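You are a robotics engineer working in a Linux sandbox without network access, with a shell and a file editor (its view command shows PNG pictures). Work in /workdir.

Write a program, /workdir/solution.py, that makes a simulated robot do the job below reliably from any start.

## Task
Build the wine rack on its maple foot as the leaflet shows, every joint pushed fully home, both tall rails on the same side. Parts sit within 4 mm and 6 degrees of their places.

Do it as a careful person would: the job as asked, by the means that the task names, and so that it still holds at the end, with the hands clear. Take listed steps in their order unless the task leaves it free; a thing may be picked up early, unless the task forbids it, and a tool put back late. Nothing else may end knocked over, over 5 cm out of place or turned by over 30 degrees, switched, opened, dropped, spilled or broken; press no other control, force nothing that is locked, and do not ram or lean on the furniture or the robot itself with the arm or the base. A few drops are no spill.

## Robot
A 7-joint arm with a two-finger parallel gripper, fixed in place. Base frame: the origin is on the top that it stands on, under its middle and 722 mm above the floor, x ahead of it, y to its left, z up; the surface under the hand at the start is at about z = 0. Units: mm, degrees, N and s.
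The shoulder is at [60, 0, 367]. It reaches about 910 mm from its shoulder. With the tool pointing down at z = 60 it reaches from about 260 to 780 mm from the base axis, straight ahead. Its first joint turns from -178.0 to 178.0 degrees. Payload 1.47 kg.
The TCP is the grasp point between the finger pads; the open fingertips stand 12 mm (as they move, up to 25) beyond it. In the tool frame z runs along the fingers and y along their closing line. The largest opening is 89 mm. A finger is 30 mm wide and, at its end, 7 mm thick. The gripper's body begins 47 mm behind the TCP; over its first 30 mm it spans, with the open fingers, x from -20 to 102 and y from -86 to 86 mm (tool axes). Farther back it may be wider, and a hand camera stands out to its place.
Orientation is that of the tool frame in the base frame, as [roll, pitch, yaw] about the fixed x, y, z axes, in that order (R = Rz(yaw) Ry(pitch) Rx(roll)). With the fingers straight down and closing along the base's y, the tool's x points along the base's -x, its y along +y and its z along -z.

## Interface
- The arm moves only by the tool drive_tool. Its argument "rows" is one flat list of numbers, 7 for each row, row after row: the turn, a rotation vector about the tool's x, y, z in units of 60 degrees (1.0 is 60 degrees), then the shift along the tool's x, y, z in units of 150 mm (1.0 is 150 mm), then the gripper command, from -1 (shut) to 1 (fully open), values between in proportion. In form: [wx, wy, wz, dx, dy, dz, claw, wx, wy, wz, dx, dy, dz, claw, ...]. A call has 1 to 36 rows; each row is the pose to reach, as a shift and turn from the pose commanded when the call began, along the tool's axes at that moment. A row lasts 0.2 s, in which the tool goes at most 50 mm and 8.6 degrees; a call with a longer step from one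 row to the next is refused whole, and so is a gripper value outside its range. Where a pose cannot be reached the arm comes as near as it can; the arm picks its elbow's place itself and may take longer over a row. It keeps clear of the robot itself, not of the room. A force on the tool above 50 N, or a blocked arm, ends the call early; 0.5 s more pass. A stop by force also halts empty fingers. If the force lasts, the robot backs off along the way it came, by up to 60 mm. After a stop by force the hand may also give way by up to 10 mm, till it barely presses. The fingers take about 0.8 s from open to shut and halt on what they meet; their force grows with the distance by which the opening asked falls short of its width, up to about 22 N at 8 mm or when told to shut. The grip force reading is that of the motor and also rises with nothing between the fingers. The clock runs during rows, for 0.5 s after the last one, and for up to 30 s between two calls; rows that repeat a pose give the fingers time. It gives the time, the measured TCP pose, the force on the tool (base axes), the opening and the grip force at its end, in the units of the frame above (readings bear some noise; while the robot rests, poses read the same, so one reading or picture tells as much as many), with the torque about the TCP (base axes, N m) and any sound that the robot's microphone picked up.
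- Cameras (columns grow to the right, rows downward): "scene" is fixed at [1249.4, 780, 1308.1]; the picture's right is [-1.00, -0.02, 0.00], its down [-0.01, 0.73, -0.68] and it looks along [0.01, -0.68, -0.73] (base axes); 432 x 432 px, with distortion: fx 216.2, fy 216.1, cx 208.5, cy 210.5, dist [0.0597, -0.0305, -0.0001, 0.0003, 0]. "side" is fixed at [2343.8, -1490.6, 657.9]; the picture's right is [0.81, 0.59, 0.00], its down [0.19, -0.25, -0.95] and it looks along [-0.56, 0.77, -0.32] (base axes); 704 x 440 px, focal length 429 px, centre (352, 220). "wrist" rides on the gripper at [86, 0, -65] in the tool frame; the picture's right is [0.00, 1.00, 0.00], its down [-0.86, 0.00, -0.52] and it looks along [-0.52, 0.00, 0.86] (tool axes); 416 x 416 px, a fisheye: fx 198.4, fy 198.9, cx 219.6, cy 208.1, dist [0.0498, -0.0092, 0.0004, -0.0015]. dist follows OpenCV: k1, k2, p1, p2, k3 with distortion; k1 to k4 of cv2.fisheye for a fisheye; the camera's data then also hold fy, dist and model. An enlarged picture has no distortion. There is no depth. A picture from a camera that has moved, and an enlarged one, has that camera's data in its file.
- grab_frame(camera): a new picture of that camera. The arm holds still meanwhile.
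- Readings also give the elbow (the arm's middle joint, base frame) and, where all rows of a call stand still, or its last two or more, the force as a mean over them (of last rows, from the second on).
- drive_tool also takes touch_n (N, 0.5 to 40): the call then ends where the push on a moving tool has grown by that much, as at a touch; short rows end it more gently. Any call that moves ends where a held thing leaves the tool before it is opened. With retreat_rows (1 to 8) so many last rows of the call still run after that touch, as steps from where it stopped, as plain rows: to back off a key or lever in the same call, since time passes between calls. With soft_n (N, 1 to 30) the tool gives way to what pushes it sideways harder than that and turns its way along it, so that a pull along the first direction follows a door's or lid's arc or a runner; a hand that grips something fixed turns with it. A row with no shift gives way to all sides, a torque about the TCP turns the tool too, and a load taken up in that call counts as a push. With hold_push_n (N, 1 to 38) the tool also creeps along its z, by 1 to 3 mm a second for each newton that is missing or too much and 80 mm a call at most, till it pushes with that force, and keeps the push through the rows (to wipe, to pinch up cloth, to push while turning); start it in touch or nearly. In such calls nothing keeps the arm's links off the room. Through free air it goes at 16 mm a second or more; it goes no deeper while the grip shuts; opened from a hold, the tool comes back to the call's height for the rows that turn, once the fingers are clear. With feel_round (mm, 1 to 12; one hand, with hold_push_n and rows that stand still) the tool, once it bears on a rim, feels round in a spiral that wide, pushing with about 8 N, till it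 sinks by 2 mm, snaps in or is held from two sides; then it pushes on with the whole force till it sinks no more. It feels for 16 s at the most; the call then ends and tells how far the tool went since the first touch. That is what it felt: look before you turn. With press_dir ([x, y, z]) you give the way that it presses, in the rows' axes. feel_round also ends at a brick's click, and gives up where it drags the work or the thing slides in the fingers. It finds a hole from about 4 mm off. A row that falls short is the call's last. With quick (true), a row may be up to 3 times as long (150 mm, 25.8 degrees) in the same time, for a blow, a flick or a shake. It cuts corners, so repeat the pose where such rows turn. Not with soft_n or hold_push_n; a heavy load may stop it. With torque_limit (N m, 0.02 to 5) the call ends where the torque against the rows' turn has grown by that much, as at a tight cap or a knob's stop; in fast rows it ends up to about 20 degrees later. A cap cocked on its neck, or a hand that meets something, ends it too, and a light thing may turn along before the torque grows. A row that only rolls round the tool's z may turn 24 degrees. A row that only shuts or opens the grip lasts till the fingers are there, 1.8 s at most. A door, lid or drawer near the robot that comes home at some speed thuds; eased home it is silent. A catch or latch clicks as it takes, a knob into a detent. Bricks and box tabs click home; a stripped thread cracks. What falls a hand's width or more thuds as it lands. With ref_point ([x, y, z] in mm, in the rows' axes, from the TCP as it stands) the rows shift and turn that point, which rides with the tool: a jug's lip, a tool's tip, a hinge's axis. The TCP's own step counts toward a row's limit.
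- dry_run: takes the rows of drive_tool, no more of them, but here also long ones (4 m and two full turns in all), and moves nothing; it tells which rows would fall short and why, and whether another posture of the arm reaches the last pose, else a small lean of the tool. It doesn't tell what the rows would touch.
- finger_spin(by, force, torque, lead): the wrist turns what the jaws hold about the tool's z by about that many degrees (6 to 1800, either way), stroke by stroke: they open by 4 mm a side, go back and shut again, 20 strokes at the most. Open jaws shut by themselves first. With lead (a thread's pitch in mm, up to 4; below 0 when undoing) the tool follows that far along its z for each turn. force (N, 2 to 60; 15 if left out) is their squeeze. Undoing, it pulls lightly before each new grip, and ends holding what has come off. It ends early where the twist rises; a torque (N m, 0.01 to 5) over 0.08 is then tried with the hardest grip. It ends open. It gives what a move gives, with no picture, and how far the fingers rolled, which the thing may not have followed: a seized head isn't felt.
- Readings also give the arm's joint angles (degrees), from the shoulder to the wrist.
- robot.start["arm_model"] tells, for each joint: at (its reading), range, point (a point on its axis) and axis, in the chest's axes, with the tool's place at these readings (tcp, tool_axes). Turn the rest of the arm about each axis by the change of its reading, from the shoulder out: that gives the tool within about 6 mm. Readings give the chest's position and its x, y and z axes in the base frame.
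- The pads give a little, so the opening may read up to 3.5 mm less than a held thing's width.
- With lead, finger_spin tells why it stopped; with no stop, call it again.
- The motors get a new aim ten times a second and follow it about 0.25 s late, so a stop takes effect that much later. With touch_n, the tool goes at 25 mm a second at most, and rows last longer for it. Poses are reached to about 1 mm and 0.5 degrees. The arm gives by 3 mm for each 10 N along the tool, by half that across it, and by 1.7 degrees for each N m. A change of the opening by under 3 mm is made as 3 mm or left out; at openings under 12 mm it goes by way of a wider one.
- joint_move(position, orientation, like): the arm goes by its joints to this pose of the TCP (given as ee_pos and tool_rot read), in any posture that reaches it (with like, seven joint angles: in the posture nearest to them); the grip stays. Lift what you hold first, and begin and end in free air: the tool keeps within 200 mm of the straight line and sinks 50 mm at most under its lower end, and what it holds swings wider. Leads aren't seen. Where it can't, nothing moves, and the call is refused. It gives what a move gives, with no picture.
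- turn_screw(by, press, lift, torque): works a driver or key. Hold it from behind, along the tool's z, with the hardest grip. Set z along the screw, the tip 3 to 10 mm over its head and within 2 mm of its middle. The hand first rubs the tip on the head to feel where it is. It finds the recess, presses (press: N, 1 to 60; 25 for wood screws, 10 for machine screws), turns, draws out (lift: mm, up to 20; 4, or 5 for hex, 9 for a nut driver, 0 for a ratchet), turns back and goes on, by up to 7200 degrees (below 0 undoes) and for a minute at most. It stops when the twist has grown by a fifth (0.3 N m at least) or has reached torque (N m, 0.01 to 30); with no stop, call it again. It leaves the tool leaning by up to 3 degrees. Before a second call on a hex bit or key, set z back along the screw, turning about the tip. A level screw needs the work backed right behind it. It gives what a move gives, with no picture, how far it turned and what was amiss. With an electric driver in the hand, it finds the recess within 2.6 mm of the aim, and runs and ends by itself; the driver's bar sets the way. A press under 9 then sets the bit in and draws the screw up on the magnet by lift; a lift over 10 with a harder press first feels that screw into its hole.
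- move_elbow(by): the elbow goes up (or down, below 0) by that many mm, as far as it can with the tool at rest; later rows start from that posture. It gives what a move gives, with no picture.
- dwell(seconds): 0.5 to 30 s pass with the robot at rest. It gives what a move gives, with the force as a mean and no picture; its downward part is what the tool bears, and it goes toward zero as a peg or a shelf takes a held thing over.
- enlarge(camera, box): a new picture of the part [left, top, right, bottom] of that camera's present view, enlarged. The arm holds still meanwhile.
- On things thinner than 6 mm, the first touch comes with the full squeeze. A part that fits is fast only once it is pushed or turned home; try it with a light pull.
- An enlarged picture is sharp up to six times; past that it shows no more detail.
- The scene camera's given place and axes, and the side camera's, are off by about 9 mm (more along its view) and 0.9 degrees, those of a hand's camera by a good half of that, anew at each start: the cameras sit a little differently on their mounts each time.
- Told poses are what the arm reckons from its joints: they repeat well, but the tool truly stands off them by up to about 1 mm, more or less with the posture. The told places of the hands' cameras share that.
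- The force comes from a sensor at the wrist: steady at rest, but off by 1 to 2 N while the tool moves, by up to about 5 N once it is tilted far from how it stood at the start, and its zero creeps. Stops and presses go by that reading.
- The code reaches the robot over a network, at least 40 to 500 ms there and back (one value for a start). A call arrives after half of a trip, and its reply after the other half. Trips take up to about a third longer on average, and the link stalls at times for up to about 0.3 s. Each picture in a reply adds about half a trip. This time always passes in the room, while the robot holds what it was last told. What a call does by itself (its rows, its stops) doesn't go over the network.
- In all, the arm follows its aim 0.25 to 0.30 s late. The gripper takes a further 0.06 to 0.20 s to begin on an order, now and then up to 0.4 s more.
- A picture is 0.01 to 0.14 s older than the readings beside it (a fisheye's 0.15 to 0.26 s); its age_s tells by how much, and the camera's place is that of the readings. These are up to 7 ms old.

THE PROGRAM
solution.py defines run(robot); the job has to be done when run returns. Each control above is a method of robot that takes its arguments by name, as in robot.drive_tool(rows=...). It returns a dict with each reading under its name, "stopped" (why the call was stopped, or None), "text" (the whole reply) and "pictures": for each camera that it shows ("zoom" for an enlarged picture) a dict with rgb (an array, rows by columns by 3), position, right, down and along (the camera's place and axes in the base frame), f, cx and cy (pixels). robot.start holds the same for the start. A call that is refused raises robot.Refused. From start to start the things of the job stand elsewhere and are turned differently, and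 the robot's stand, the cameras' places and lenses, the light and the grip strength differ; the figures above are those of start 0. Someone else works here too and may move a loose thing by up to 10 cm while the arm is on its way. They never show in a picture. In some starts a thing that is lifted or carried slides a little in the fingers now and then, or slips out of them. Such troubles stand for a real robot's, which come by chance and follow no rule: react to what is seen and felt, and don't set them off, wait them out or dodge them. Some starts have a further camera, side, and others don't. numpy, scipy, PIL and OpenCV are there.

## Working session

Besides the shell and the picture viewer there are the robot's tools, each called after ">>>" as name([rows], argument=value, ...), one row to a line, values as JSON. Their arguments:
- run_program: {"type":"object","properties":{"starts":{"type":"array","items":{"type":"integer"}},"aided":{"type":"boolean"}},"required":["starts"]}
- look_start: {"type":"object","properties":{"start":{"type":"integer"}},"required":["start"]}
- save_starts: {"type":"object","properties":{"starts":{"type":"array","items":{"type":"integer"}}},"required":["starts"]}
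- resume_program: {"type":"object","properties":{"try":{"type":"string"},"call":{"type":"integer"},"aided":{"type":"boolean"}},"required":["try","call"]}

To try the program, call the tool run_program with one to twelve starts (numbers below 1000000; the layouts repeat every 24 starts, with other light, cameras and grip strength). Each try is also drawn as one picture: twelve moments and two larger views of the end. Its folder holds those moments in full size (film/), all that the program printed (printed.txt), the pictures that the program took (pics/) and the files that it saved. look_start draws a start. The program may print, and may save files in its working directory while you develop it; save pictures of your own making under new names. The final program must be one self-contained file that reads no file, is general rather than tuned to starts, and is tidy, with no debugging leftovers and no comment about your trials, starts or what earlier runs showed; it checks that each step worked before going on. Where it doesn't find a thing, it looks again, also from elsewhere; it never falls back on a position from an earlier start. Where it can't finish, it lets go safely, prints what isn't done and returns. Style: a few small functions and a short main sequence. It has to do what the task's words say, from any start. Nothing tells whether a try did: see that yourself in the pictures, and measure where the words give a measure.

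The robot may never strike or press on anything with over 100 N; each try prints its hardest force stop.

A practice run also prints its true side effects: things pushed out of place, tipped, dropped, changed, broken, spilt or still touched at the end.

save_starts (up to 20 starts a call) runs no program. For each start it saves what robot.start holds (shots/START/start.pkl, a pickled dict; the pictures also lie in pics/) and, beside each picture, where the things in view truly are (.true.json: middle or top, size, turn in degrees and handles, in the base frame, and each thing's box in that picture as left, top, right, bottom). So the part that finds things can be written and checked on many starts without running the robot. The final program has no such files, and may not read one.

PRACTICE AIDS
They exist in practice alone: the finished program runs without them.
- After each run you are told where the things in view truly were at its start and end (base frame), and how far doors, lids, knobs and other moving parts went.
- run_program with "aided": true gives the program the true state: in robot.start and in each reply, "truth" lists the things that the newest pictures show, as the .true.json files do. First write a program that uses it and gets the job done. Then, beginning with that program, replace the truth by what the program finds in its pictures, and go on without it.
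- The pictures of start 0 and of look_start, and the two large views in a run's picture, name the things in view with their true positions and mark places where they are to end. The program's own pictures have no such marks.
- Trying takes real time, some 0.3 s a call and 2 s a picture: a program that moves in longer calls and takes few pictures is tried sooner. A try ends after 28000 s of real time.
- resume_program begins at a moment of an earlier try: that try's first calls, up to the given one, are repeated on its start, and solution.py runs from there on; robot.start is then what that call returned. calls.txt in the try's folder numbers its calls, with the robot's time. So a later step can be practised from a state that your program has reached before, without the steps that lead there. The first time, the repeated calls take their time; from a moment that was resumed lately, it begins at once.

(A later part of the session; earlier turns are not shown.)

```bash
cd /workdir/dev; cat p4_bench.py p5_survey.py
```

```text
# ---------------------------------------------------------------- the bench, and getting about over it

BOARD_TOP = 12
BOARD = box((-130, 190), (-400, 400), (-BOARD_TOP, 0))  # these are in the frame of the foot
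SHELF_EDGE, INLAND = (-335, 0, 688), (50, 270, np.inf)
HOLDERS = [box((-97, 157), (351, 385), (0, 18))] + [box((x - 11, x + 11), (y - 15, y + 15), (0, 10))
                                                    for x, y in product((-50, 110), (-195, -251, -307, -363))]
BEHIND_BOARD = moved_boxes(frame([-162, 0, -BOARD_TOP], pitch=-27),  # where the leaflet may lean
                           [box((-250, 0), (-340, 130), (0, 300)), box((-250, -45), (130, 230), (0, 320))])
UNSEEN = Shape("unseen things", [box((-130, 190), (-400, 400), (0, 165))])
TABLE = box((-1500, 1500), (-1500, 1500), (-50, 0))


def detours(arm, pose):
    """Poses above and round a pose, some of them leaning towards the robot or away from it."""
    tangent = unit(np.cross(Z, pose[:3, 3] - arm.shoulder))
    yield backed(pose, 60)
    for i, (x, y, z, lean) in enumerate(np.random.default_rng(0).uniform([-1, -1, 0, -1], 1, (70, 4))):
        leaning = nudge([0, 0, 0, *tangent * lean * 25]) @ shifted(pose, -pose[:3, 3])
        yield shifted(leaning, pose[:3, 3] + (60 + 3 * i) * np.array([x, y, 1.2 * z]))


class Bench:
    """The robot, and what it knows of the things in front of it."""

    def __init__(self, robot):
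        self.hand = Hand(robot)
        self.eye = Eye(self.hand)
        self.foot, self.site, self.parts, self.fixtures = None, None, [], STAND + [TABLE]
        self.held, self.hold, self.in_hand, self.swings = None, None, None, SWINGS
        self.steps, self.parked, self.setbacks = [], [], 0

    def set_site(self, foot):
        self.foot, self.site = Part(FOOT, foot), foot
        self.foot.fitted = True
        self.parts = [self.foot, Part(UNSEEN, foot)]
        self.eye.fixtures = moved_boxes(foot, [BOARD] + HOLDERS)
        self.fixtures = STAND + [TABLE] + self.eye.fixtures + moved_boxes(foot, BEHIND_BOARD)
        self.hand.arm.shelf = foot @ frame(SHELF_EDGE)

    def floor(self, at):
        """The height of the board or the table at places."""
        return BOARD_TOP * (np.abs(apply(inverse(self.site @ BOARD[0]), at)) < BOARD[1])[..., :2].all(-1)

    def inward(self, at):
        """The shifts that bring places in from the table's edges, to where a thing that falls stays on it."""
        local = apply(inverse(self.site), at)
        return (np.minimum(local, INLAND) - local) @ self.site[:3, :3].T

    def others(self, *skipped):
        return [b for part in self.parts if part not in (self.held, *skipped) and part.shape is not UNSEEN for b in part.boxes]

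    def obstacles(self, *skipped):
        return self.fixtures + [b for part in self.parts if part not in (self.held, *skipped) for b in part.boxes]

    @property
    def rack(self):
        return [part for part in self.parts if part.fitted]

    def open_slots(self):
        """The empty slots of the leaflet's first step that is not done."""
        return next(filter(None, ([slot for slot in step if not slot.part] for step in self.steps)), [])

    def loose(self, *shapes):
        return [part for part in self.parts if part.shape in shapes and not part.fitted]

    def leg_is_clear(self, start, end, ends, width):
        """Whether the hand and its load stay clear on a move by the joints, more widely away from the route's ends."""
        points = np.r_[BODY_SKIN, finger_skin(round(width))]
        if self.held:
            points = np.r_[points, apply(self.in_hand, self.held.shape.skin)]
        obstacles, span, arm = self.obstacles(), np.abs(end - start), self.hand.arm
        elbow_margin = min(40, arm.elbow_room(self.hand.joints) - 3)
        for share in np.linspace(1, 0, int(span.max() / 3) + 3, endpoint=False) if span.any() else [1]:
            joints = start + share * (end - start)
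            tool = arm.chain(joints)[2]
            margin = min(22, 2 + 0.15 * length(ends - tool[:3, 3], axis=1).min())
            if not clear(apply(tool, points), obstacles, margin) or arm.elbow_room(joints) < elbow_margin:
                return False
        return True

    def route(self, start, end, width):
        """Postures that lead from one posture to another: straight there, or the shortest clear way through detours."""
        arm, stops = self.hand.arm, [start, end]
        ends = np.array([arm.chain(joints)[2][:3, 3] for joints in stops])

        @lru_cache(maxsize=None)
        def passable(a, b):
            return self.leg_is_clear(stops[a], stops[b], ends, width)
        if not passable(1, 1):
            return None
        if passable(0, 1):
            return [end]
        for origin in (start, end):
            for pose, swing in product(detours(arm, arm.chain(origin)[2]), {0, arm.swing_of(origin)}):
                if (joints := arm.posture(pose, swing)) is not None and self.leg_is_clear(joints, joints, ends, width):
                    stops.append(joints)
        places = np.array([[*arm.chain(joints)[2][:3, 3], *3 * joints] for joints in stops])
        costs = length(places[:, None] - places, axis=2) + 150
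        if self.held:
            costs += 5 * length(self.inward(places[:, :3]), axis=1)
        for _ in range(600):
            before, path = dijkstra(costs, indices=0, return_predecessors=True)[1], [1]
            while path[0] > 0:
                path.insert(0, before[path[0]])
            if path[0] < 0:
                break
            blocked = next((leg for leg in zip(path, path[1:]) if not passable(*leg)), None)
            if not blocked:
                return [stops[i] for i in path[1:]]
            costs[blocked] = np.inf
        return None

    def travel(self, *goals, swings=SWINGS):
        """Goes to the first of the goals that there is a clear way to, with the elbow up if that can be done."""
        hand, gently = self.hand, self.held and self.held.shape.turned
        for swing, goal in product(swings, goals):
            end = hand.arm.posture(goal, swing)
            stops = end is not None and self.route(hand.joints, end, hand.width)
            if stops and all(hand.swing(joints, None, gently) for joints in stops[:-1]) and hand.swing(end, goal, gently):
                return
        raise Trouble("there is no clear way")

    def carry(self, goal, swing):
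        """Brings the load to a goal; one that could roll is first brought in from the table's edges."""
        hand = self.hand
        inland = shifted(hand.aim, self.inward(hand.aim[:3, 3]))
        joints, ends = hand.arm.posture(inland), np.array([hand.aim[:3, 3]])
        if self.held.shape.turned and joints is not None and length(between(hand.aim, inland)) > 25:
            if self.leg_is_clear(hand.joints, joints, ends, hand.width):
                hand.swing(joints, inland, True)
        self.travel(goal, swings=[swing])

    def viewpoints(self, target):
        """Tool poses that point the camera at a target, those with a free view first; other ones after each setback."""
        bearing, camera, poses = heading(target - self.hand.arm.shoulder), self.eye.place[:3, 3], []
        for pitch, turn in product((16, 0, -16, -32), np.roll([0, 45, -45, 90, -90], -(self.setbacks // 2))):
            pose = downward([0, 0, 0], bearing + turn, pitch)
            poses.append(shifted(pose, target - apply(pose, camera + 340 * unit(np.array([-0.28, 0, 1])))))
        return sorted(poses, key=lambda pose: hidden(apply(pose, camera), target[None] + 30 * Z, self.others())[0])


def sight_foot(bench, view, area):
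    """The foot as a view shows it, with its x away from the robot, and the support for the less certain of its bars."""
    def support(pose):
        return min(refine(BAR, pose @ frame(y * Y), [view], np.zeros(6), (1,)).support for y in (-BAR_Y, BAR_Y))
    guesses = [pose for lift in (-8, 0, 8) for pose, score in by_edges(FOOT, [view], area, BOARD_TOP + lift, 3) if score > 0.3]
    pose = max((refine(FOOT, pose, [view], [8, 8, 8, 0.5, 0.5, 3]).pose for pose in guesses), key=support, default=area[0])
    return pose @ frame(yaw=180 * ((pose[:3, 3] - bench.hand.arm.shoulder) @ pose[:3, 0] < 0)), support(pose)


def find_foot(bench):
    """Looks round from where the hand is, turning only the wrist."""
    hand, first = bench.hand, bench.hand.joints
    for spin in (0, 80, 160, 240):
        joints = first - np.r_[np.zeros(6), np.sign(first[6]) * spin]
        if spin:
            hand.swing(joints)
        view = bench.eye.wide()
        pose, support = sight_foot(bench, view, around(view.camera[:3, 3], 480))
        log("foot", spin, pose[:3, 3], support)  # DEBUG
        if support > 0.7:
            return frame([*pose[:2, 3], BOARD_TOP], heading(pose[:3, 0]))
    raise Trouble("the foot is not to be seen")


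def unfolding(bench, turns):
    """Postures that swing and turn the elbow out from under the shelf, stand the upper arm up and line up the joints."""
    arm, now, front = bench.hand.arm, bench.hand.joints, heading(bench.site[:3, 0])
    points, axes, tool = arm.chain(now)
    idle = np.linalg.svd(np.c_[np.cross(axes, tool[:3, 3] - points), axes].T)[2][-1]

    def postures(swing, lift, turn):
        swung, bend = now + swing * idle, np.array([0, 0, 0, -1, 0, 1, 0])
        turned = np.r_[np.clip(swung[0] + turn, front - 165, 165), swung[1:]]
        return np.array([now, swung + lift * bend, turned + lift * bend, turned + 15 * bend,
                         [turned[0], 0, front - turned[0], 103, 0, 77, now[6]], [front, 12, 0, 103, 0, 65, 0]])

    def danger(joints):
        tool = arm.chain(joints)[2]
        rooms = (arm.elbow_room(joints), (inverse(arm.shelf) @ tool)[0, 3] / 2 + 20, tool[2, 3] - 235)
        return np.exp(-np.array(rooms) / 10).sum()

    def cost(path):
        dangers = [danger(joints) for a, b in zip(path, path[1:]) for joints in np.linspace(a, b, 6)]
        return sum(dangers) + np.abs(path[2] - now).sum() / 3000
    return min((postures(*way) for way in product((0, 25, -25), (0, 6), turns)), key=cost)[1:]


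def unfold(bench):
    hand = bench.hand
    for turns in ((0, 15, -15, 30, -30, 45, 60, 75), (0, 15, -15), (0,)):
        if all(np.abs(joints - hand.joints).max() < 1 or hand.swing(joints) for joints in unfolding(bench, turns)):
            return
    raise Trouble("the arm cannot unfold")


def calibrate(bench):
    """Finds how the camera sits on the hand, and the foot's exact place, from several views of the foot."""
    guess, eye, sightings = bench.foot.pose, bench.eye, []
    for turn, x, y in ((-80, 40, 0), (0, 0, -60), (80, 60, -20), (0, 60, 40)):
        yaw = heading(guess[:3, 3] - bench.hand.arm.shoulder) + turn
        bench.travel(*(downward(apply(guess, [x + out, y, 205]), yaw) for out in (0, 40, 80)))
        view = eye.wide()
        pose = sight_foot(bench, view, around(guess[:3, 3], 130))[0]
        views = [eye.close(apply(pose, [[-115, y, 26], [115, y, 26]])) for y in (-BAR_Y, BAR_Y)]
        pose, support, _ = refine(FOOT, pose, views, [3, 3, 3, 1, 1, 1], (2, 1, 1))
        log("sighting", between(guess, pose), support)  # DEBUG
        if support > 0.85:
            sightings.append((view.camera, inverse(view.camera) @ pose))
    if len(sightings) < 3:
        raise Trouble("the foot could not be measured")

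    def foot(x):
        return guess @ frame([x[6], x[7], 0], x[8])

    def misfit(x):
        gaps = [between(foot(x), camera @ nudge(x[:6]) @ seen) * [1, 1, 1, 2, 2, 4] for camera, seen in sightings]
        return np.r_[np.ravel(gaps), x[:3] / 20, x[3:6] / 3]
    fit = least_squares(misfit, np.zeros(9))
    log("mount", fit.x[:6], "foot", foot(fit.x)[:3, 3], heading(foot(fit.x)[:3, 0]), "worst", np.abs(fit.fun).max())  # DEBUG
    eye.mount = nudge(fit.x[:6])
    bench.set_site(foot(fit.x))


# ---------------------------------------------------------------- finding the loose parts

KIT = {TALL: 2, LOW: 2, RUNNER: 2, POST: 4, FINIAL: 4}
STATIONS = ((30, -280), (30, -100), (100, 100), (100, 280), (-60, 200), (60, 380), (-120, 330))
SEARCHED = box((-290, 260), (-490, 460), (-BOARD_TOP, 1 - BOARD_TOP))
VOXELS = (110, 190, 42)
POST_HOLES = [(x, 368, 2) for x in (-75, -5, 65, 135)]


def centred(shape, middle, roll=0, pitch=0, yaw=0):
    return frame(middle, yaw, pitch, roll) @ frame(-shape.centre)


def guesses(bench, shape, middle, angles=(0, 0, 0)):
    """Poses about a middle that look much alike in the rough: as they are, and levelled on the ground."""
    roll, pitch, yaw = angles
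    if shape is FINIAL:
        turns = [(0, 0, 0)] + [(0, 90, yaw) for yaw in range(0, 360, 30)]
    elif shape is POST:
        turns = [(0, pitch, yaw), (0, pitch + 180, yaw)]
    else:
        turns = [(roll, pitch, yaw) for roll in range(0, 360, 30)]
    grounds = set(bench.floor(skin([around(middle, 8)], 16)))
    for turn in np.array(turns):
        square = np.r_[90 * np.round(turn[:2] / 90), turn[2]]
        level = centred(shape, middle, *square)
        lowest = apply(level, shape.skin)[:, 2].min()
        if np.abs(turn - square).max() < 10:
            yield from (raised(level, ground - lowest) for ground in grounds if lowest - ground < 16)
        if shape is not FINIAL or lowest > max(grounds) + 8:
            yield from (centred(shape, middle - drop * Z, *turn) for drop in (0, 9))


def best_fit(shape, poses, views, others=(), play=1.5):
    """The best of several guesses at a resting part's pose, refined. play is the doubt in the height of a level one."""
    def slack(pose):
        upward = np.abs(pose[2, :3]) > 0.9995
        doubts = np.r_[np.where(upward, play, 4), np.where(upward, 15 if shape.turned else 2, play / 3)]
        return (doubts if upward.any() else np.array([4, 4, 4, 8, 8, 4])) * [1, 1, 1, 1, 1, not shape.turned]
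    for reaches in ((7, 5, 3), (2, 1, 1)):
        fits = sorted((refine(shape, pose, views, slack(pose), reaches, others, shape.centre) for pose in poses),
                      key=lambda fit: -fit.evidence)
        poses = [fit.pose for fit in fits[:5]]
    return fits[0]


def missing(bench, shape):
    return KIT[shape] - sum(part.shape is shape for part in bench.parts)


def admit(bench, sightings, least):
    """Adds the best supported sightings that do not lie inside a known part."""
    for shape, (pose, support, _) in sorted(sightings, key=lambda sighting: -sighting[1].support):
        core = apply(pose, np.outer([-0.5, -0.25, 0, 0.25, 0.5], X * shape.skin[:, 0].max()) + Z * shape.height * 0.7)
        if support > least and missing(bench, shape) and clear(core, bench.others(), 2):
            bench.parts.append(Part(shape, pose))
            log("seen", shape.name, between(bench.site, pose), pose[:3, 3], support)  # DEBUG


def expected_sightings(bench, views):
    """Fits of parts that stand as they are laid out: boards on their edges, posts in their holder; and of parts in their seats."""
    area = moved_boxes(bench.site, [SEARCHED])[0]
    places = [(shape, [pose]) for shape in (TALL, LOW, RUNNER) if missing(bench, shape)
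              for base in (BOARD_TOP, 0) for pose, _ in by_edges(shape, views, area, base, 5)]
    places += [(POST, [bench.site @ frame(hole)]) for hole in POST_HOLES if missing(bench, POST)]
    places += [(slot.shape, [raised(slot.seat, proud) for proud in (0, 10, 20, 30)]) for slot in bench.open_slots()]
    return [(shape, best_fit(shape, poses, views, bench.others(), 0.5)) for shape, poses in places]


def colour_ratios(bench, views, grid):
    """Green over red and blue over red at the points of a grid in each view, relative to the board's grey."""
    board = level_grid(moved_boxes(bench.site, [BOARD])[0], BOARD_TOP + 1)[::4, ::4]
    grey = np.median(np.concatenate([view.sample(view.project(board))[view.shows(board, bench.others())] for view in views]), 0)
    for view in views:
        colours = (view.sample(view.project(grid.reshape(-1, *grid.shape[2:]))).reshape(grid.shape) + 1) / grey
        yield colours[..., 1:] / colours[..., :1]


def colour_volume(bench, views, ratios, grid, hue):
    """How well the views agree, from 0 to 1, that something unknown of a hue is at the points of a grid.
    That hue tells nothing where a known thing of the same hue, or the room beyond the table, lies behind."""
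    tinted = ((ratios > hue[0]) & (ratios < hue[1])).all(-1)
    likely, volume = tinted.sum(0) > 1, np.zeros(grid.shape[:-1])
    others = STAND + moved_boxes(bench.site, BEHIND_BOARD) + bench.others()
    alike = STAND + moved_boxes(bench.site, HOLDERS) + [b for part in bench.parts if part.shape.hue is hue for b in part.boxes]
    points, votes, seen = grid[likely], np.zeros(likely.sum()), 1
    for view, match in zip(views, tinted[:, likely]):
        eye, shown = view.camera[:3, 3], view.shows(points, others)
        beyond = 5 * points[shown] - 4 * eye
        telling = hidden(eye, beyond, moved_boxes(bench.site, [SEARCHED])) & ~hidden(eye, beyond, alike)
        votes[shown] += np.where(match[shown], telling, -2)
        seen = seen + shown
    volume[likely] = np.maximum(votes / seen, 0)
    return volume


def identify(bench, views):
    """Finds the loose parts anew in the views: first where they were or are expected, then by their colour."""
    known, bench.parts = bench.loose(*KIT), bench.rack
    sightings = [(part.shape, best_fit(part.shape, [part.pose], views, bench.others(), 0.5)) for part in known]
    sightings += expected_sightings(bench, views)
    admit(bench, sightings, 0.75)
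    corner = bench.site @ SEARCHED[0] @ frame(-SEARCHED[1])
    grid = apply(corner, VOXEL * np.moveaxis(np.indices(VOXELS), 0, -1))
    ratios = np.array(list(colour_ratios(bench, views, grid)))
    for shape in KIT:
        if count := missing(bench, shape):
            for middle, angles in by_colour(shape, colour_volume(bench, views, ratios, grid, shape.hue), count + 2):
                poses = guesses(bench, shape, apply(corner, middle), angles + Z * heading(corner[:3, 0]))
                sightings.append((shape, best_fit(shape, poses, views, bench.others())))
                log("  fit", sightings[-1][1].support, between(bench.site, sightings[-1][1].pose))  # DEBUG
            admit(bench, sightings, 0.75)
    admit(bench, sightings, 0.6)


def locate_rack(bench, views):
    """Follows the rack if it has been pushed along."""
    foot, others = bench.foot.pose, [b for part in bench.rack if part is not bench.foot for b in part.boxes]
    poses = [foot] + [pose @ frame(yaw=180 * (pose[:3, 0] @ foot[:3, 0] < 0))
                      for pose, _ in by_edges(FOOT, views, around(foot[:3, 3], 110), BOARD_TOP, 3)]
    fit = max((refine(FOOT, pose, views, [3, 3, 0, 0, 0, 1], others=others) for pose in poses), key=lambda fit: fit.evidence)
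    log("rack", between(foot, fit.pose), fit.support)  # DEBUG
    if fit.support > 0.7 and length(between(foot, fit.pose)) > 2:
        for part in bench.rack:
            part.pose = fit.pose @ inverse(foot) @ part.pose


def survey(bench):
    """Looks over the board from several sides."""
    views = []
    for x, y in STATIONS:
        bench.travel(*bench.viewpoints(apply(bench.site, [x, y, 0])))
        if bench.hand.claw < 1:
            bench.hand.grip(89)
        views.append(bench.eye.wide())
    save(bench, 'survey', views=views)  # DEBUG
    locate_rack(bench, views)
    identify(bench, views)
```

```bash
cd /workdir/dev; cat p6_handling.py
```

```text
# ---------------------------------------------------------------- planning grips

BACKS, LIFT, LEAN = (55, 35), 22, 16
ENTRY = {RUNNER: 40, POST: 16, FINIAL: 14}  # how far above its seat a part begins to engage
HOVER = {TALL: 85, LOW: 85, RUNNER: 65, POST: 40, FINIAL: 40}
RACK = box((-150, 150), (-175, 175), (0, 200))
FINISHED = Shape("rack", [box((-114, 114), (-146, 146), (0, 180)), box((-70, 70), (-157, 157), (0, 192))])

Hold = namedtuple("Hold", "tools grip width")  # tool poses that hold a part alike; the tool in its frame; its width there
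Access = namedtuple("Access", "tool opening back swing entry")  # how the hand gets to a part or to the part's goal


class Slot:
    """A place in the rack, given by points on the parts in other slots."""

    def __init__(self, shape, *anchors):
        self.shape, self.anchors, self.part = shape, anchors, None

    @property
    def seat(self):
        points = [apply(slot.part.pose, point) for slot, point in self.anchors]
        return frame(np.mean(points, 0), heading(points[-1] - points[0]))


def leaflet(foot):
    """The slots of each of the leaflet's steps. The tall rails go on the side away from the robot."""
    base = Slot(FOOT)
    base.part = foot
    sides, ends = ((TALL, RAIL_X), (LOW, -RAIL_X)), (-BAR_Y, BAR_Y)
    lower = [Slot(shape, *((base, [x, y, 0]) for y in ends)) for shape, x in sides]
    posts = [Slot(POST, (base, [x, y, 10])) for x in (POST_X, -POST_X) for y in ends]
    runners = [Slot(RUNNER, *((base, [x, y, STOREY]) for x in (-POST_X, POST_X))) for y in ends]
    upper = [Slot(shape, *((runner, [x, 0, 0]) for runner in runners)) for shape, x in sides]
    finials = [Slot(FINIAL, (runner, [x, 0, 26])) for x in (POST_X, -POST_X) for runner in runners]
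    return [lower, posts, runners, upper, finials]


def entries(shape):
    """Ways into a seat, as poses relative to it. A rail leans, dips one edge into its notches, is brought up
    against their walls and straightens there; the other parts are led in by their chamfers."""
    if shape in ENTRY:
        return [[frame(Z * (ENTRY[shape] + 5))]]

    def leaning(side, roll, gap, depth):
        return frame([0, side * 6.3, 26], roll=-side * roll) @ frame([0, -side * (6 + gap), -13 - depth])
    stages = [(LEAN, 4, 2), *np.linspace((LEAN, -1, 2), (0, -2, 2.5), 9), (0, -2, 5), (0, 0.3, 8)]
    return [[raised(leaning(side, *stages[0]), 22)] + [leaning(side, *stage) for stage in stages] for side in (1, -1)]


def pinch(x, low, pitch=0, roll=0, width=0):
    """The tool in a part's frame: it closes along y at x, with the lowest corner of its pads at the height low."""
    tool, tip = frame(roll=roll) @ downward([0, 0, 0], 0, pitch), fingertip(width)
    spot = apply(tool, [-np.clip(pitch / 3, -7, 7), 0, tip - 8])
    corners = apply(tool, [[side * PAD_HALF, 0, tip] for side in (-1, 1)])
    return shifted(tool, [x - spot[0], -spot[1], low - corners[:, 2].min()])


def side_pinch(low, pitch):
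    """A pinch from the side of a finial, with the pads just short of the ground that it lies on."""
    tilt = np.radians(abs(pitch))
    return pinch(np.sign(pitch) * (FINIAL.radius - 2.5 - 22 * np.cos(tilt) - 8 * np.sin(tilt)), low, pitch)


def twins(bench, shape, pose, grip):
    """The tool poses at which a grip holds a part alike, those that turn the wrist least first."""
    bearing = heading(pose[:3, 3] - bench.hand.arm.shoulder)
    tools = [pose @ frame(yaw=yaw) @ grip for yaw in range(0, 360, 15 if shape.turned else 180)]
    return sorted((tool for tool in tools if tool[2, 2] < 0.2),
                  key=lambda tool: abs(wrap(heading(tool[:3, 1]) + 90 - bearing)) + 500 * abs(tool[2, 1]) * shape.turned)


def hold_by(bench, part, grip, width):
    return Hold(twins(bench, part.shape, part.pose, grip), grip, width)


def rail_holds(bench, part, rolls, depths, places):
    """Holds on a rail's faces. The tool may be rolled against them; the pads then turn the rail square."""
    for roll, depth, (x, pitch) in product(rolls, depths, places):
        tools = twins(bench, part.shape, part.pose, pinch(x, part.shape.height - depth, pitch, roll))
        yield Hold(tools, pinch(x, part.shape.height - depth, pitch), 12 + max(abs(roll) - 10, 0) * 0.6)


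def quarter_turns(part):
    """How often a board has rolled over from upright."""
    return round(heading(part.pose[2, [2, 1]]) / 90)


def across_holds(bench, part, lows, places, pitches):
    """Holds from above on a part that lies on its side or on its back."""
    shape = part.shape
    turn = frame(pitch=90) if shape.turned else frame(roll=-90 * quarter_turns(part))
    _, width, depth = np.ptp(shape.skin @ turn[:3, :3], axis=0)
    for low, pitch, x, yaw in product(lows, pitches, places, (0, 180)):
        yield hold_by(bench, part, frame(shape.centre) @ turn @ frame(yaw=yaw) @ pinch(x, low - depth / 2, pitch, 0, width), width)


def firm_holds(bench, part):
    """Holds with which a part can be fitted, the best first."""
    shape = part.shape
    if shape is POST:
        if not part.upright:
            yield from across_holds(bench, part, (2.5, 5), (0, 20, -20), (45, -45, 30, -30, 15, -15, 0))
        yield from (hold_by(bench, part, pinch(0, 115, pitch), 10) for pitch in (0, -15, 15, -30, 30, -45, 45))
    elif shape is FINIAL and part.upright:
        for (x, low), pitch in product(((0, 3), (6, 3), (-6, 3), (0, 14.5)), (0, -10, 15, -20, 25, -30, 35, 45)):
            yield hold_by(bench, part, pinch(x, low, pitch), 24)
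    elif shape is FINIAL:
        yield from (hold_by(bench, part, side_pinch(3.5, pitch), 24) for pitch in (70, 80, 90, -70, -80, -90, 60, -60))
    elif shape is RUNNER:
        for low, x, pitch in product((4, 14, 17), (0, 25, -25), (0, -15, 15, -30, 30)):
            yield hold_by(bench, part, pinch(x, low, pitch), 24)
    elif part.upright:
        yield from rail_holds(bench, part, (0, 6, -6, 11, -11), (36, 28), ((0, 0), (0, 15), (0, -15), (0, 35), (-42, 35)))
        yield from rail_holds(bench, part, (0, 6, -6, 11, -11, 16.5, -16.5, 19, -19), (20, 14), ((42, 0), (-42, 0), (-42, 32)))
    else:
        yield from rail_holds(bench, part, (0, 15, -15, 30, -30, 45, -45), (22,), list(product((42, -42), (0, 30, -30))))


def rough_holds(bench, part):
    """Holds that will do to move a part aside as it is: a rail may be pinched at an end, a lying finial from any side."""
    if part.upright:
        if part.shape in (TALL, LOW):
            yield from rail_holds(bench, part, (0, 5, -5, 9, -9), (22,), list(product((42, -42, 132, -132), (0, 15, 32))))
        yield from firm_holds(bench, part)
    elif part.shape is FINIAL:
        for low, pitch in product((3, 7), (0, -10, -20, -25, -30, 15, 30)):
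            for tool in twins(bench, FINIAL, frame(part.middle - Z * FINIAL.radius), pinch(0, low, pitch)):
                yield Hold([tool], inverse(part.pose) @ tool, 33)
    else:
        places = (0, 25, -25, 50, -50) if part.shape in (POST, RUNNER) else (42, -42)
        yield from across_holds(bench, part, (2.5, 4.5, 7), places, (0, 15, -15, 30, -30))


def room_for(bench, part, width, poses):
    """The widest of some openings with which the hand is free at all the poses, and a swing of the elbow with which
    the arm reaches them; or None."""
    obstacles, arm = bench.obstacles(part), bench.hand.arm

    def free(points, margin):
        return all(clear(apply(pose, points), obstacles, margin) for pose in poses)
    openings = (round(width) + more for more, margin in ((16, 2), (10, 2), (6, 2), (4, 1)) if free(finger_skin(round(width) + more), margin))
    swings = (swing for swing in bench.swings if all(arm.posture(pose, swing) is not None for pose in poses))
    return next(zip(openings, swings), None) if free(BODY_SKIN, 7) else None


def lift_off(tool, back):
    return [raised(tool, LIFT), raised(backed(tool, back - LIFT), LIFT)]


def way_in(bench, part, hold):
    """How the hand can take a part with a hold and lift it from under nothing, or None."""
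    above = [b for other in bench.parts if other.middle[2] > part.middle[2] for b in other.boxes]
    for back, tool in product(BACKS, hold.tools):
        lifted = lift_off(tool, back)
        room = room_for(bench, part, hold.width, [backed(tool, back), tool, *lifted])
        if room and all(clear(apply(pose @ inverse(hold.grip), part.shape.skin), above, 0.5) for pose in lifted):
            return Access(tool, room[0], back, room[1], None)
    return None


def way_out(bench, part, hold, goals, ways):
    """How the hand can bring a part to one of the goals by one of the ways, and leave it there, or None."""
    for goal in goals:
        for back, tool, entry in product(BACKS, twins(bench, part.shape, goal, hold.grip), ways):
            entering = [tool @ inverse(hold.grip) @ pose @ hold.grip for pose in entry[:2]]
            if room := room_for(bench, part, hold.width, [raised(tool, HOVER[part.shape]), backed(tool, back), tool, *entering]):
                return Access(tool, room[0], back, room[1], entry)
    return None


def routes_exist(bench, part, hold, taking, leaving):
    """Whether the hand can get to a part, and from there to the part's goal."""
    laden, posture = copy(bench), bench.hand.arm.posture
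    laden.held, laden.in_hand = part, inverse(hold.grip)
    near, lifted = (posture(pose, taking.swing) for pose in (backed(taking.tool, taking.back), lift_off(taking.tool, taking.back)[1]))
    hover = posture(raised(leaving.tool, HOVER[part.shape]), leaving.swing)
    return bench.route(bench.hand.joints, near, taking.opening) and laden.route(lifted, hover, hold.width)


def plans(bench, part, holds, goals, ways=([],)):
    """The holds with which a part can be brought to one of the goals, each with its way in and out."""
    for hold in holds if goals else ():
        taking = way_in(bench, part, hold)
        leaving = taking and way_out(bench, part, hold, goals, ways)
        if leaving and routes_exist(bench, part, hold, taking, leaving):
            yield part, hold, taking, leaving


def free_spots(bench, part, lift=0, roll=0, pitch=0):
    """Poses on the board for a part that is turned so, away from the rack and from where it is; the best first."""
    shape, shoulder, spots = part.shape, bench.hand.arm.shoulder, []
    rest, obstacles = centred(shape, 0 * Z, roll, pitch), bench.others(part) + moved_boxes(bench.foot.pose, [RACK])
    if shape is POST and not pitch:
        holes = [bench.site @ frame(hole) for hole in POST_HOLES]
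        return [hole for hole in holes if clear(apply(hole, POST.skin), obstacles, 10)]
    if abs(rest[2, 2] - part.pose[2, 2]) < 0.2 and part is not bench.held:
        obstacles += part.boxes
    rest = raised(rest, lift - apply(rest, shape.skin)[:, 2].min())
    holders, yaws = moved_boxes(bench.site, HOLDERS), (0, 45, -45, 90, -90) if pitch else (0,) if shape.turned else (0, 90, 180, -90)
    for x, y, yaw in product(range(-30, 121, 30), range(-335, 340, 14), yaws):
        at = apply(bench.site, [x, y, 0])
        spot = frame(at, yaw + heading(at - shoulder if shape.turned else bench.site[:3, 0])) @ rest
        points = apply(spot, shape.skin)
        if bench.floor(points).all() and clear(points, holders, 30 if shape is FINIAL else 1 if lift else 5):
            room = clearance(points, obstacles, 60)
            spots += [(abs(length((at - shoulder)[:2]) - 450) / 10 + abs(yaw) / 50 - room, spot)] * int(room > 12)
    return [spot for _, spot in sorted(spots, key=lambda scored: scored[0])[:30]]


def lying_spots(bench, part):
    """Free spots for a part that stays on its side; a board is let go a little above them, clear of the holders."""
    if part.shape.turned:
        return free_spots(bench, part, pitch=90)
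    return free_spots(bench, part, 11.5, 90 * abs(quarter_turns(part)))


def perches(bench, part, slot):
    """Poses in which a rail lies flat across the bars of its slot, where it can be taken by its faces and fitted."""
    later, spots = copy(bench), []
    for y, yaw, roll in product((0, 20, -20, 40, -40, 60, -60), (0, 15, -15), (90, -90)):
        middle = np.r_[bench.foot.pose[:2, 3], slot.seat[2, 3] + 33] + y * slot.seat[:3, 1]
        perched = Part(part.shape, centred(part.shape, middle, roll, 0, heading(slot.seat[:3, 0]) + yaw))
        later.parts = [perched if other is part else other for other in bench.parts]
        if len(spots) < 4 and clear(perched.skin + 5 * Z, bench.others(part), 5):
            spots += [perched.pose] * any(plans(later, perched, firm_holds(later, perched), [slot.seat], entries(part.shape)))
    return spots


def plans_aside(bench, part):
    """Plans that put a part down at a free spot: upright or nearer to it if that can be done, or else as it lies."""
    shape, turns = part.shape, quarter_turns(part)
    if part.upright:
        yield from plans(bench, part, rough_holds(bench, part), free_spots(bench, part))
        return
    if shape is FINIAL:  # the pads reach a little below its base
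        tipping = (hold_by(bench, part, side_pinch(-2, pitch), 24) for pitch in (60, 50, 65))
        yield from plans(bench, part, tipping, free_spots(bench, part, 5))
    if shape is RUNNER and turns:  # let go on its edge, it falls onto the next face
        shallow = across_holds(bench, part, (13,), (0, 25, -25), (0, 15, -15, 30, -30))
        yield from plans(bench, part, shallow, free_spots(bench, part, 6, 90 * abs(turns) - 55))
    if not shape.turned:
        yield from plans(bench, part, firm_holds(bench, part), free_spots(bench, part))
    yield from plans(bench, part, rough_holds(bench, part), lying_spots(bench, part))


def plans_to_fit(bench, slots):
    """Plans that fill one of the slots. A part that has fallen over gets the first choice of them."""
    shape = slots[0].shape
    for part in sorted(bench.loose(shape), key=lambda part: (part.upright, length(part.middle - apply(bench.site, 200 * X)))):
        strays = [b for other in bench.loose(*KIT) if other is not part for b in other.boxes]
        seats = [slot.seat for slot in slots if clear(apply(slot.seat, shape.skin), strays, 1)]
        yield from plans(bench, part, firm_holds(bench, part), seats, entries(shape))


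def plans_to_clear(bench, slots):
    """Plans that move a wanted part to a handier place, or else a part that is close to it or to its seat."""
    slot, wanted = slots[0], bench.loose(slots[0].shape)
    if slot.shape in (TALL, LOW) and wanted and not any(part.upright for part in wanted):
        yield from plans(bench, wanted[0], rough_holds(bench, wanted[0]), perches(bench, wanted[0], slot))
    crowded = moved_boxes(slot.seat, slot.shape.boxes) + [b for part in wanted for b in part.boxes]
    gaps = {part: clearance(part.skin, crowded, 90) + 3 * part.upright for part in bench.loose(*KIT)}
    for part in sorted(gaps, key=lambda part: gaps[part] + 20 * sum(length(part.middle - at) < 30 for at in bench.parked)):
        if gaps[part] < 90:
            yield from plans_aside(bench, part)


def plans_ahead(bench, slots):
    """Plans that move those parts away, before the posts go in, which the finished rack would shut in."""
    later, finished = copy(bench), Part(FINISHED, bench.foot.pose)
    for part in bench.loose(FINIAL, TALL, LOW) if slots[0].shape in (POST, RUNNER) else ():
        later.parts = [part, finished]
        if not (clear(part.skin, finished.boxes, 150) or any(way_in(later, part, hold) for hold in rough_holds(later, part))):
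            yield from plans_aside(bench, part)
```

```bash
cd /workdir/dev; cat p7_work.py p9_debug.py e6.py chaos.py e13.py e12.py ck.py
```

```text
# ---------------------------------------------------------------- taking a part and fitting it

SEARCH, PATIENCE = ((0, 0), (0, 0), (-2, 0), (2, 0), (0, 2), (0, -2)), 11


def features(part):
    """Groups of points that enlarged pictures of a part should take in."""
    points = part.shape.skin
    if part.shape.turned or (part.shape is RUNNER and part.fitted):
        return [apply(part.pose, points)]
    along = points[:, int(part.shape is FOOT)]
    return [apply(part.pose, points[side * along > 0.55 * along.max()]) for side in (-1, 1)]


def look_at(bench, *parts):
    bench.hand.rest()
    return [bench.eye.close(points) for part in parts for points in features(part)]


def inspect(bench, part):
    """Measures a loose part from where the hand is. Tells whether it is near to how it was thought to be."""
    shape, before, views, others = part.shape, part.pose, look_at(bench, part), bench.others(part)
    save(bench, "inspect", views=views, part=part)  # DEBUG
    pose, support, _ = best_fit(shape, [before], views, others)
    if shape is FINIAL and (support < 0.8 or not part.upright):
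        pose, support, _ = best_fit(shape, [before, *guesses(bench, shape, part.middle)], views, others)
    log("inspect", shape.name, between(before, pose), support)  # DEBUG
    if support < 0.62:
        raise Trouble(f"a {shape.name} is not where it was")
    part.pose = pose @ frame(yaw=-between(before, pose)[5] * shape.turned)
    return length(pose[:3, 3] - before[:3, 3]) < 6 and pose[:3, 2] @ before[:3, 2] > 0.985


def check_grip(bench):
    if bench.hand.width < 5:
        raise Trouble(f"a {bench.held.shape.name} is not in the fingers")


def pull_up(hand, idle):
    """Lifts what the fingers hold; where it sticks, with a steady pull and giving way sideways. Tells whether it came."""
    start = hand.aim[2, 3]
    hand.move(raised(hand.aim, LIFT), touch_n=10, rest=2)
    for _ in range(70):
        pull, risen = hand.force - idle, hand.pose[2, 3] - start
        log("lifted", hand.width, pull, risen, hand.aim[2, 3] - start, hand.state["time"])  # DEBUG
        if risen > LIFT - 4 and length(pull) < 6:
            return True
        if risen > LIFT + 25:
            break
        step = np.minimum((pull + 15 * Z) * [0.15, 0.15, 0.45], [4, 4, hand.pose[2, 3] + 10 - hand.aim[2, 3]])
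        hand.move(shifted(hand.aim, step), pace=4, rest=2)
    return False


def take(bench, part, hold, taking):
    """Takes a part and lifts it. Tells whether it did, or whether a close look calls for another plan."""
    hand, on_part = bench.hand, inverse(part.pose) @ taking.tool
    hand.grip(taking.opening)
    bench.travel(backed(taking.tool, taking.back), swings=[taking.swing])
    if not inspect(bench, part):
        return False
    tool = part.pose @ on_part
    hand.move(backed(tool, taking.back - 5))
    if hand.move(tool, touch_n=6) and length(between(tool, hand.pose)[:3]) > 3:
        log("met", between(tool, hand.pose), hand.force, hand.width, hand.state["moment"])  # DEBUG
        hand.move(backed(tool, taking.back))
        raise Trouble(f"the fingers met something on their way to a {part.shape.name}")
    idle = hand.force
    hand.grip(0)
    log("gripped", hand.width, hand.state["finger_force"], hand.force - idle)  # DEBUG
    if not pull_up(hand, idle):
        hand.move(tool, touch_n=6)
        hand.grip(taking.opening)
        hand.move(backed(hand.aim, taking.back))
        raise Trouble(f"a {part.shape.name} is caught where it stands")
    bench.held, bench.in_hand, bench.hold = part, inverse(hold.grip), hold
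    hand.move(*lift_off(tool, taking.back), pace=12)
    check_grip(bench)
    return True


def measure_load(bench, views):
    """Finds how the held part sits in the fingers; it may have slid down or turned between the pads."""
    part, flat = bench.held, 0.3 * (not bench.held.shape.turned)
    pivot = apply(inverse(bench.in_hand), [0, 0, fingertip(0) - 10])
    fit = refine(part.shape, part.pose, views, [1, 1, 1, 0.2, 0.1, flat], pivot=pivot)
    tilts = np.array([0, -1, 1, -2, 2]) * (12 if part.shape is FINIAL else 3)
    shifts = [raised(part.pose, -drop) @ frame(pivot, pitch=tilt) @ frame(-pivot) for drop, tilt in product((0, 4, 8, 12), tilts)]
    slid = max((refine(part.shape, pose, views, [2, 1, 3, 0.2, 3, flat], pivot=pivot) for pose in shifts), key=lambda fit: fit.evidence)
    log("in hand", between(part.pose, fit.pose), fit.support, between(part.pose, slid.pose), slid.support, bench.hand.width)  # DEBUG
    pose, support, _ = slid if slid.support > fit.support + 0.1 else fit
    if support < 0.55:
        raise Trouble(f"a {part.shape.name} does not sit in the fingers as it should")
    part.pose, bench.in_hand = pose, inverse(bench.hand.pose) @ pose


def measure_supports(bench, supports, views):
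    """Finds what the held part is to sit on; the rest of the rack goes with that."""
    seen = {}
    for below in supports:
        others = bench.others(below) + bench.held.boxes
        pose, support, _ = refine(below.shape, below.pose, views, [1.5, 1.5, 0.7, 0.1, 0.1, 0.5], others=others)
        log("support", below.shape.name, between(below.pose, pose), support)  # DEBUG
        if support > 0.6:
            seen[below] = pose
    if not seen:
        raise Trouble("the rack is not where it was")
    drift = np.mean([pose[:3, 3] - below.pose[:3, 3] for below, pose in seen.items()], 0) * [1, 1, 0]
    for part in bench.rack:
        part.pose = seen.get(part, shifted(part.pose, drift))


def measure(bench, slot):
    """Measures the held part and its seat in the same pictures. Gives the seat, turned as the part is."""
    check_grip(bench)
    part, supports = bench.held, list({anchor.part: None for anchor, _ in slot.anchors})
    part.pose = bench.hand.pose @ bench.in_hand
    views = look_at(bench, part, *supports)
    save(bench, "measure", views=views, part=part, supports=supports)  # DEBUG
    measure_load(bench, views)
    measure_supports(bench, supports, views)
    turn = wrap(heading(part.pose[:3, 0]) - heading(slot.seat[:3, 0]))
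    return slot.seat @ frame(yaw=turn if part.shape.turned else 180 * round(turn / 180))


def lower_into(bench, seat, entry):
    """Lowers the held part into a seat and pushes it home, or draws it out again. Tells whether it is home."""
    hand, grip = bench.hand, inverse(bench.in_hand)
    goal, above = seat @ grip, seat @ entry[0] @ grip
    hand.move(above, pace=15)
    if entry[1:]:
        hand.move(*(seat @ pose @ grip for pose in entry[1:]), touch_n=14)
        log("entered", between(hand.aim, hand.pose), hand.force, str(hand.state["stopped"])[:18])  # DEBUG
    hand.move(raised(goal, -5), touch_n=9)
    gap = hand.pose[2, 3] - goal[2, 3]
    log("down", gap, between(goal, hand.pose), hand.force, hand.width, str(hand.state["stopped"])[:18])  # DEBUG
    if gap > 2:
        hand.move(raised(hand.aim, above[2, 3] - hand.aim[2, 3]), pace=8)
        return False
    hand.move(raised(goal, -10), touch_n=12)
    log("pushed", hand.pose[2, 3] - goal[2, 3], hand.force)  # DEBUG
    hand.move(goal)
    return True


def insert(bench, slot, leaving):
    hover = raised(leaving.tool, HOVER[slot.shape])
    bench.carry(hover, leaving.swing)
    for shift in SEARCH:
        seat = measure(bench, slot)
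        if (seat @ inverse(bench.in_hand))[:3, 2] @ leaving.tool[:3, 2] < 0.99:
            raise Trouble(f"a {slot.shape.name} has turned in the fingers")
        if lower_into(bench, seat @ frame([*shift, 0]), leaving.entry):
            return
        bench.hand.move(hover, pace=15)
    raise Trouble(f"a {slot.shape.name} does not go in")


def release(bench, leaving):
    hand, part = bench.hand, bench.held
    part.pose, bench.held = hand.pose @ bench.in_hand, None
    hand.grip(leaving.opening)
    hand.move(backed(hand.aim, leaving.back), pace=20)


def verify(bench, slot, part):
    """Looks whether a part sits in its slot. One that stands proud stays loose, to be fitted again."""
    seat, views = slot.seat, look_at(bench, part)
    save(bench, "verify", views=views, part=part)  # DEBUG
    slack = [1, 1, 2, 0.5, 1, 0.5 * (not part.shape.turned)]
    fits = [refine(part.shape, raised(seat, proud), views, slack, others=bench.others(part)) for proud in (0, 5, 10)]
    pose, support, _ = max(fits, key=lambda fit: fit.support + 0.1 * (fit is fits[0]))
    log("verify", between(seat, pose), support, [fit[1] for fit in fits])  # DEBUG
    if support < 0.6:
        raise Trouble(f"a {part.shape.name} is not in its place")
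    if np.abs(apply(pose, part.shape.skin) - apply(seat, part.shape.skin)).max() < 3:
        part.pose, part.fitted, slot.part = seat, True, part
        bench.setbacks, bench.parked = 0, []
    else:
        part.pose, bench.setbacks = pose, bench.setbacks + 1


def set_down(bench, leaving):
    """Puts the held part down at a free spot, by touch."""
    hand, part = bench.hand, bench.held
    bench.carry(raised(leaving.tool, HOVER[part.shape]), leaving.swing)
    check_grip(bench)
    hand.move(raised(leaving.tool, 30), pace=15)
    hand.move(raised(leaving.tool, -3), touch_n=4)
    log("set down", between(leaving.tool, hand.pose), hand.force)  # DEBUG
    release(bench, leaving)
    bench.parked.append(part.middle)


def choose(bench):
    """The plan to follow next, and whether it fills a slot. After setbacks it turns to other grips."""
    shape = min((slot.shape for slot in bench.open_slots()), key=lambda shape: any(part.upright for part in bench.loose(shape)))
    slots = [slot for slot in bench.open_slots() if slot.shape is shape]
    for planner, bench.swings in product((plans_ahead, plans_to_fit, plans_to_clear), (SWINGS[:1], SWINGS)):
        if found := list(islice(planner(bench, slots), bench.setbacks // 2 + 1)):
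            return found[-1], planner is plans_to_fit
    raise Trouble(f"no {shape.name} is to be had")


def advance(bench):
    """Fits a part into an open slot, or else makes room for that."""
    save(bench, "fit")  # DEBUG
    (part, hold, taking, leaving), fitting = choose(bench)
    log("=====" if fitting else "-----", part.shape.name, part.middle, part.upright, between(frame(roll=180), inverse(part.pose) @ taking.tool), *taking[1:4], *leaving[1:4], bench.hand.state["time"])  # DEBUG
    if not take(bench, part, hold, taking):
        return
    if fitting:
        goal = leaving.tool @ bench.in_hand
        slot = min(bench.open_slots(), key=lambda slot: length(slot.seat[:3, 3] - goal[:3, 3]))
        insert(bench, slot, leaving)
        release(bench, leaving)
        verify(bench, slot, part)
    else:
        set_down(bench, leaving)
        inspect(bench, part)


def empty_hand(bench):
    """Puts down what the hand still holds."""
    bench.hand.rest()
    if bench.held and bench.hand.width > 5:
        part, hold = bench.held, bench.hold._replace(grip=inverse(bench.in_hand))
        leaving = way_out(bench, part, hold, free_spots(bench, part) + lying_spots(bench, part), [[]])
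        if not leaving:
            raise Trouble(f"there is no place to put down a {part.shape.name}")
        set_down(bench, leaving)
    bench.held = None


def build(bench):
    """Fills the slots step by step. After any trouble it frees the hand and looks at everything anew."""
    in_doubt = True
    for _ in range(80):
        if not bench.open_slots() or bench.setbacks > PATIENCE or len(bench.parked) > 8:
            break
        try:
            if in_doubt:
                empty_hand(bench)
                survey(bench)
            in_doubt = False
            advance(bench)
        except Trouble as trouble:
            print("Trying again:", trouble)
            log("TROUBLE", bench.hand.state["time"], apply(inverse(bench.site), bench.hand.pose[:3, 3]).round(), trouble)  # DEBUG
            in_doubt, bench.setbacks = True, bench.setbacks + 1


def withdraw(bench):
    """Frees the hand and takes it well clear of the rack."""
    empty_hand(bench)
    bench.travel(*bench.viewpoints(apply(bench.site, [0, 0, 60])))


import pickle as _pk, io as _io  # DEBUG
np.set_printoptions(precision=2, suppress=True, linewidth=220)  # DEBUG
def log(*a):  # DEBUG
    with open("log.txt", "a") as f: print(*[round(x, 2) if isinstance(x, float) else x for x in a], file=f)  # DEBUG
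_G = dict(TALL=TALL, LOW=LOW, RUNNER=RUNNER, FOOT=FOOT, POST=POST, FINIAL=FINIAL, BAR=BAR, UNSEEN=UNSEEN, Part=Part, Slot=Slot, View=View, Hold=Hold, Access=Access)  # DEBUG
class _P(_pk.Pickler):  # DEBUG
    def persistent_id(s, o): return next((k for k, v in _G.items() if v is o), None)  # DEBUG
class _U(_pk.Unpickler):  # DEBUG
    def persistent_load(s, k): return _G[k]  # DEBUG
_view, _count = Eye.view, [-1]  # DEBUG
def _counted(self, picture):  # DEBUG
    v = _view(self, picture); v.n = _count[0]; _count[0] += 1; v.tool = self.hand.pose; v.told = told_pose(picture); return v  # DEBUG
Eye.view = _counted  # DEBUG
def save(b, tag, **more):  # DEBUG
    if "views" in more: more["views"] = [{**vars(v), "image": None} for v in more["views"]]  # DEBUG
    d = dict(bench={k: v for k, v in vars(b).items() if k not in ("hand", "eye")}, mount=b.eye.mount, place=b.eye.place, aim=b.hand.aim, claw=b.hand.claw, shelf=b.hand.arm.shelf, more=more)  # DEBUG
    with open(f"{b.hand.state['time']:06.1f}_{tag}.pkl", "wb") as f: _P(f).dump(d)  # DEBUG
def upgrade(b):  # DEBUG
    if 'slots' in vars(b): s = b.slots or sum(leaflet(b.foot), []); b.steps = [s[:2], s[2:6], s[6:8], s[8:10], s[10:]]; del b.slots  # DEBUG
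def load(robot, path):  # DEBUG
    d = _U(open(path, "rb")).load(); robot.start["pictures"] = robot.grab_frame(camera="wrist")["pictures"]; b = Bench(robot)  # DEBUG
    vars(b).update(d["bench"]); b.swings = SWINGS; upgrade(b); b.eye.mount, b.eye.place, b.hand.aim, b.hand.claw, b.hand.arm.shelf = d["mount"], d["place"], d["aim"], d["claw"], d["shelf"]  # DEBUG
    b.eye.fixtures = moved_boxes(b.site, [BOARD] + HOLDERS); b.fixtures = STAND + [TABLE] + moved_boxes(b.site, [BOARD] + HOLDERS + BEHIND_BOARD)  # DEBUG
    return b, d["more"]  # DEBUG
def run(robot):
    bench = Bench(robot)
    try:
        bench.set_site(find_foot(bench)); unfold(bench); calibrate(bench)
        bench.steps = leaflet(bench.foot)
        build(bench)
        withdraw(bench)
    except Trouble as trouble:
        print("Not done:", trouble, bench.hand.state["time"], bench.hand.state["stopped"])
    print("open:", [slot.shape.name for step in bench.steps for slot in step if not slot.part])
def chaos(bench, odds, most=3):
    rng, hop, carry, st = np.random.default_rng(int(abs(bench.hand.pose[0, 3]) * 1000 + bench.hand.state["time"] * 10)), Hand.hop, Bench.carry, dict(n=0, left=None)
    def my_carry(self, goal, swing):
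        st["left"] = None
        if st["n"] < most and rng.random() < odds.get(self.held.shape.name.split()[-1], 0):
            st["left"] = rng.uniform(0.02, 1) * length(goal[:3, 3] - self.hand.aim[:3, 3])
        carry(self, goal, swing); st["left"] = None
    def my_hop(self, joints, pose, gently):
        d = length(pose[:3, 3] - self.aim[:3, 3])
        if st["left"] is not None and d > st["left"]:
            j = self.joints + (joints - self.joints) * st["left"] / d; st["left"] = None; st["n"] += 1
            hop(self, j, self.arm.chain(j)[2], gently); self.grip(self.width + 12); self.grip(0)
            raise Trouble(f"CHAOS {bench.held.shape.name} {apply(inverse(bench.site), self.pose[:3, 3]).round()}")
        if st["left"] is not None: st["left"] -= d
        hop(self, joints, pose, gently)
    Hand.hop, Bench.carry = my_hop, my_carry
def run(robot):
    bench = Bench(robot)
    try:
        bench.set_site(find_foot(bench)); unfold(bench); calibrate(bench)
        bench.steps = leaflet(bench.foot)[:STEPS]; chaos(bench, ODDS)
        build(bench)
        withdraw(bench)
    except Trouble as trouble:
        print("Not done:", trouble, bench.hand.state["time"], bench.hand.state["stopped"])
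    print("open:", [slot.shape.name for step in bench.steps for slot in step if not slot.part])
def run(robot):
    bench, more = load(robot, PATH); bench.setbacks, bench.parked = 0, []
    try:
        build(bench)
        withdraw(bench)
    except Trouble as trouble:
        print("Not done:", trouble, bench.hand.state["time"], bench.hand.state["stopped"])
    print("open:", [slot.shape.name for step in bench.steps for slot in step if not slot.part])
import sys,glob,time; sys.path.insert(0,'/workdir/dev')
from lib import *
import lib, dbg
from mont import mont
lib.log=lambda *a: print(*[round(x, 2) if isinstance(x, float) else x for x in a])
def anyp(arm,p): return next((j for s in SWINGS if (j:=arm.posture(p,s)) is not None),arm.solve(p,0)[0])
def ck(path):
    d=lib._U(open(path,'rb')).load(); run=path.rsplit('/',1)[0]
    fs=[f for f in sorted(glob.glob(run+'/pics/*.png'),key=lambda f:int(f.split('/')[-1].split('_')[0])) if '/000_' not in f and ('wrist' in f or 'zoom' in f)]
    vs=[]
    for x in d['more'].get('views',[]):
        v=View.__new__(View); v.__dict__.update(x); v.file=fs[v.n]; v.rgb=cv2.imread(v.file)[:,:,::-1].copy(); v.image=cv2.GaussianBlur(v.rgb.astype(np.float32),(0,0),0.7); vs.append(v)
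    return d,vs
def cks(run,tag): return sorted(glob.glob(f'/workdir/runs/{run}/*_{tag}.pkl'))
def overlay(v,items,k=2,others=()):
    im=cv2.resize(np.ascontiguousarray(v.rgb[:,:,::-1]),None,fx=k,fy=k,interpolation=cv2.INTER_CUBIC)
    for sh,p in items:
        pts=apply(p,sh.outline(apply(inverse(p),v.camera[:3,3]),p[2,:3])[0]); pts=pts[v.shows(pts,others)]
        for a in v.project(pts): cv2.circle(im,tuple(int(round(((x+.5)*k-.5)*16)) for x in a),14,(0,255,0),-1,shift=4)
    return im
def bench_at(path):
    from fake import FakeRobot
    d=lib._U(open(path,'rb')).load(); n=int(path.split('_start')[1].split('/')[0]); b=Bench(FakeRobot(n))
    vars(b).update(d['bench']); upgrade(b); b.eye.mount,b.eye.place,b.hand.aim,b.hand.claw,b.hand.arm.shelf=d['mount'],d['place'],d['aim'],d['claw'],d['shelf']
    b.hand.state=dict(b.hand.state,ee_pos=d['aim'][:3,3],tool_rot=Rotation.from_matrix(d['aim'][:3,:3]).as_euler('xyz',degrees=True),grip_width=44.4*(d['claw']+1)); b.hand.state['joint angles']=anyp(b.hand.arm,d['aim']); b.swings=SWINGS; b.fixtures=STAND+[TABLE]+moved_boxes(b.site,[BOARD]+HOLDERS+BEHIND_BOARD)
    return b,d['more']
```

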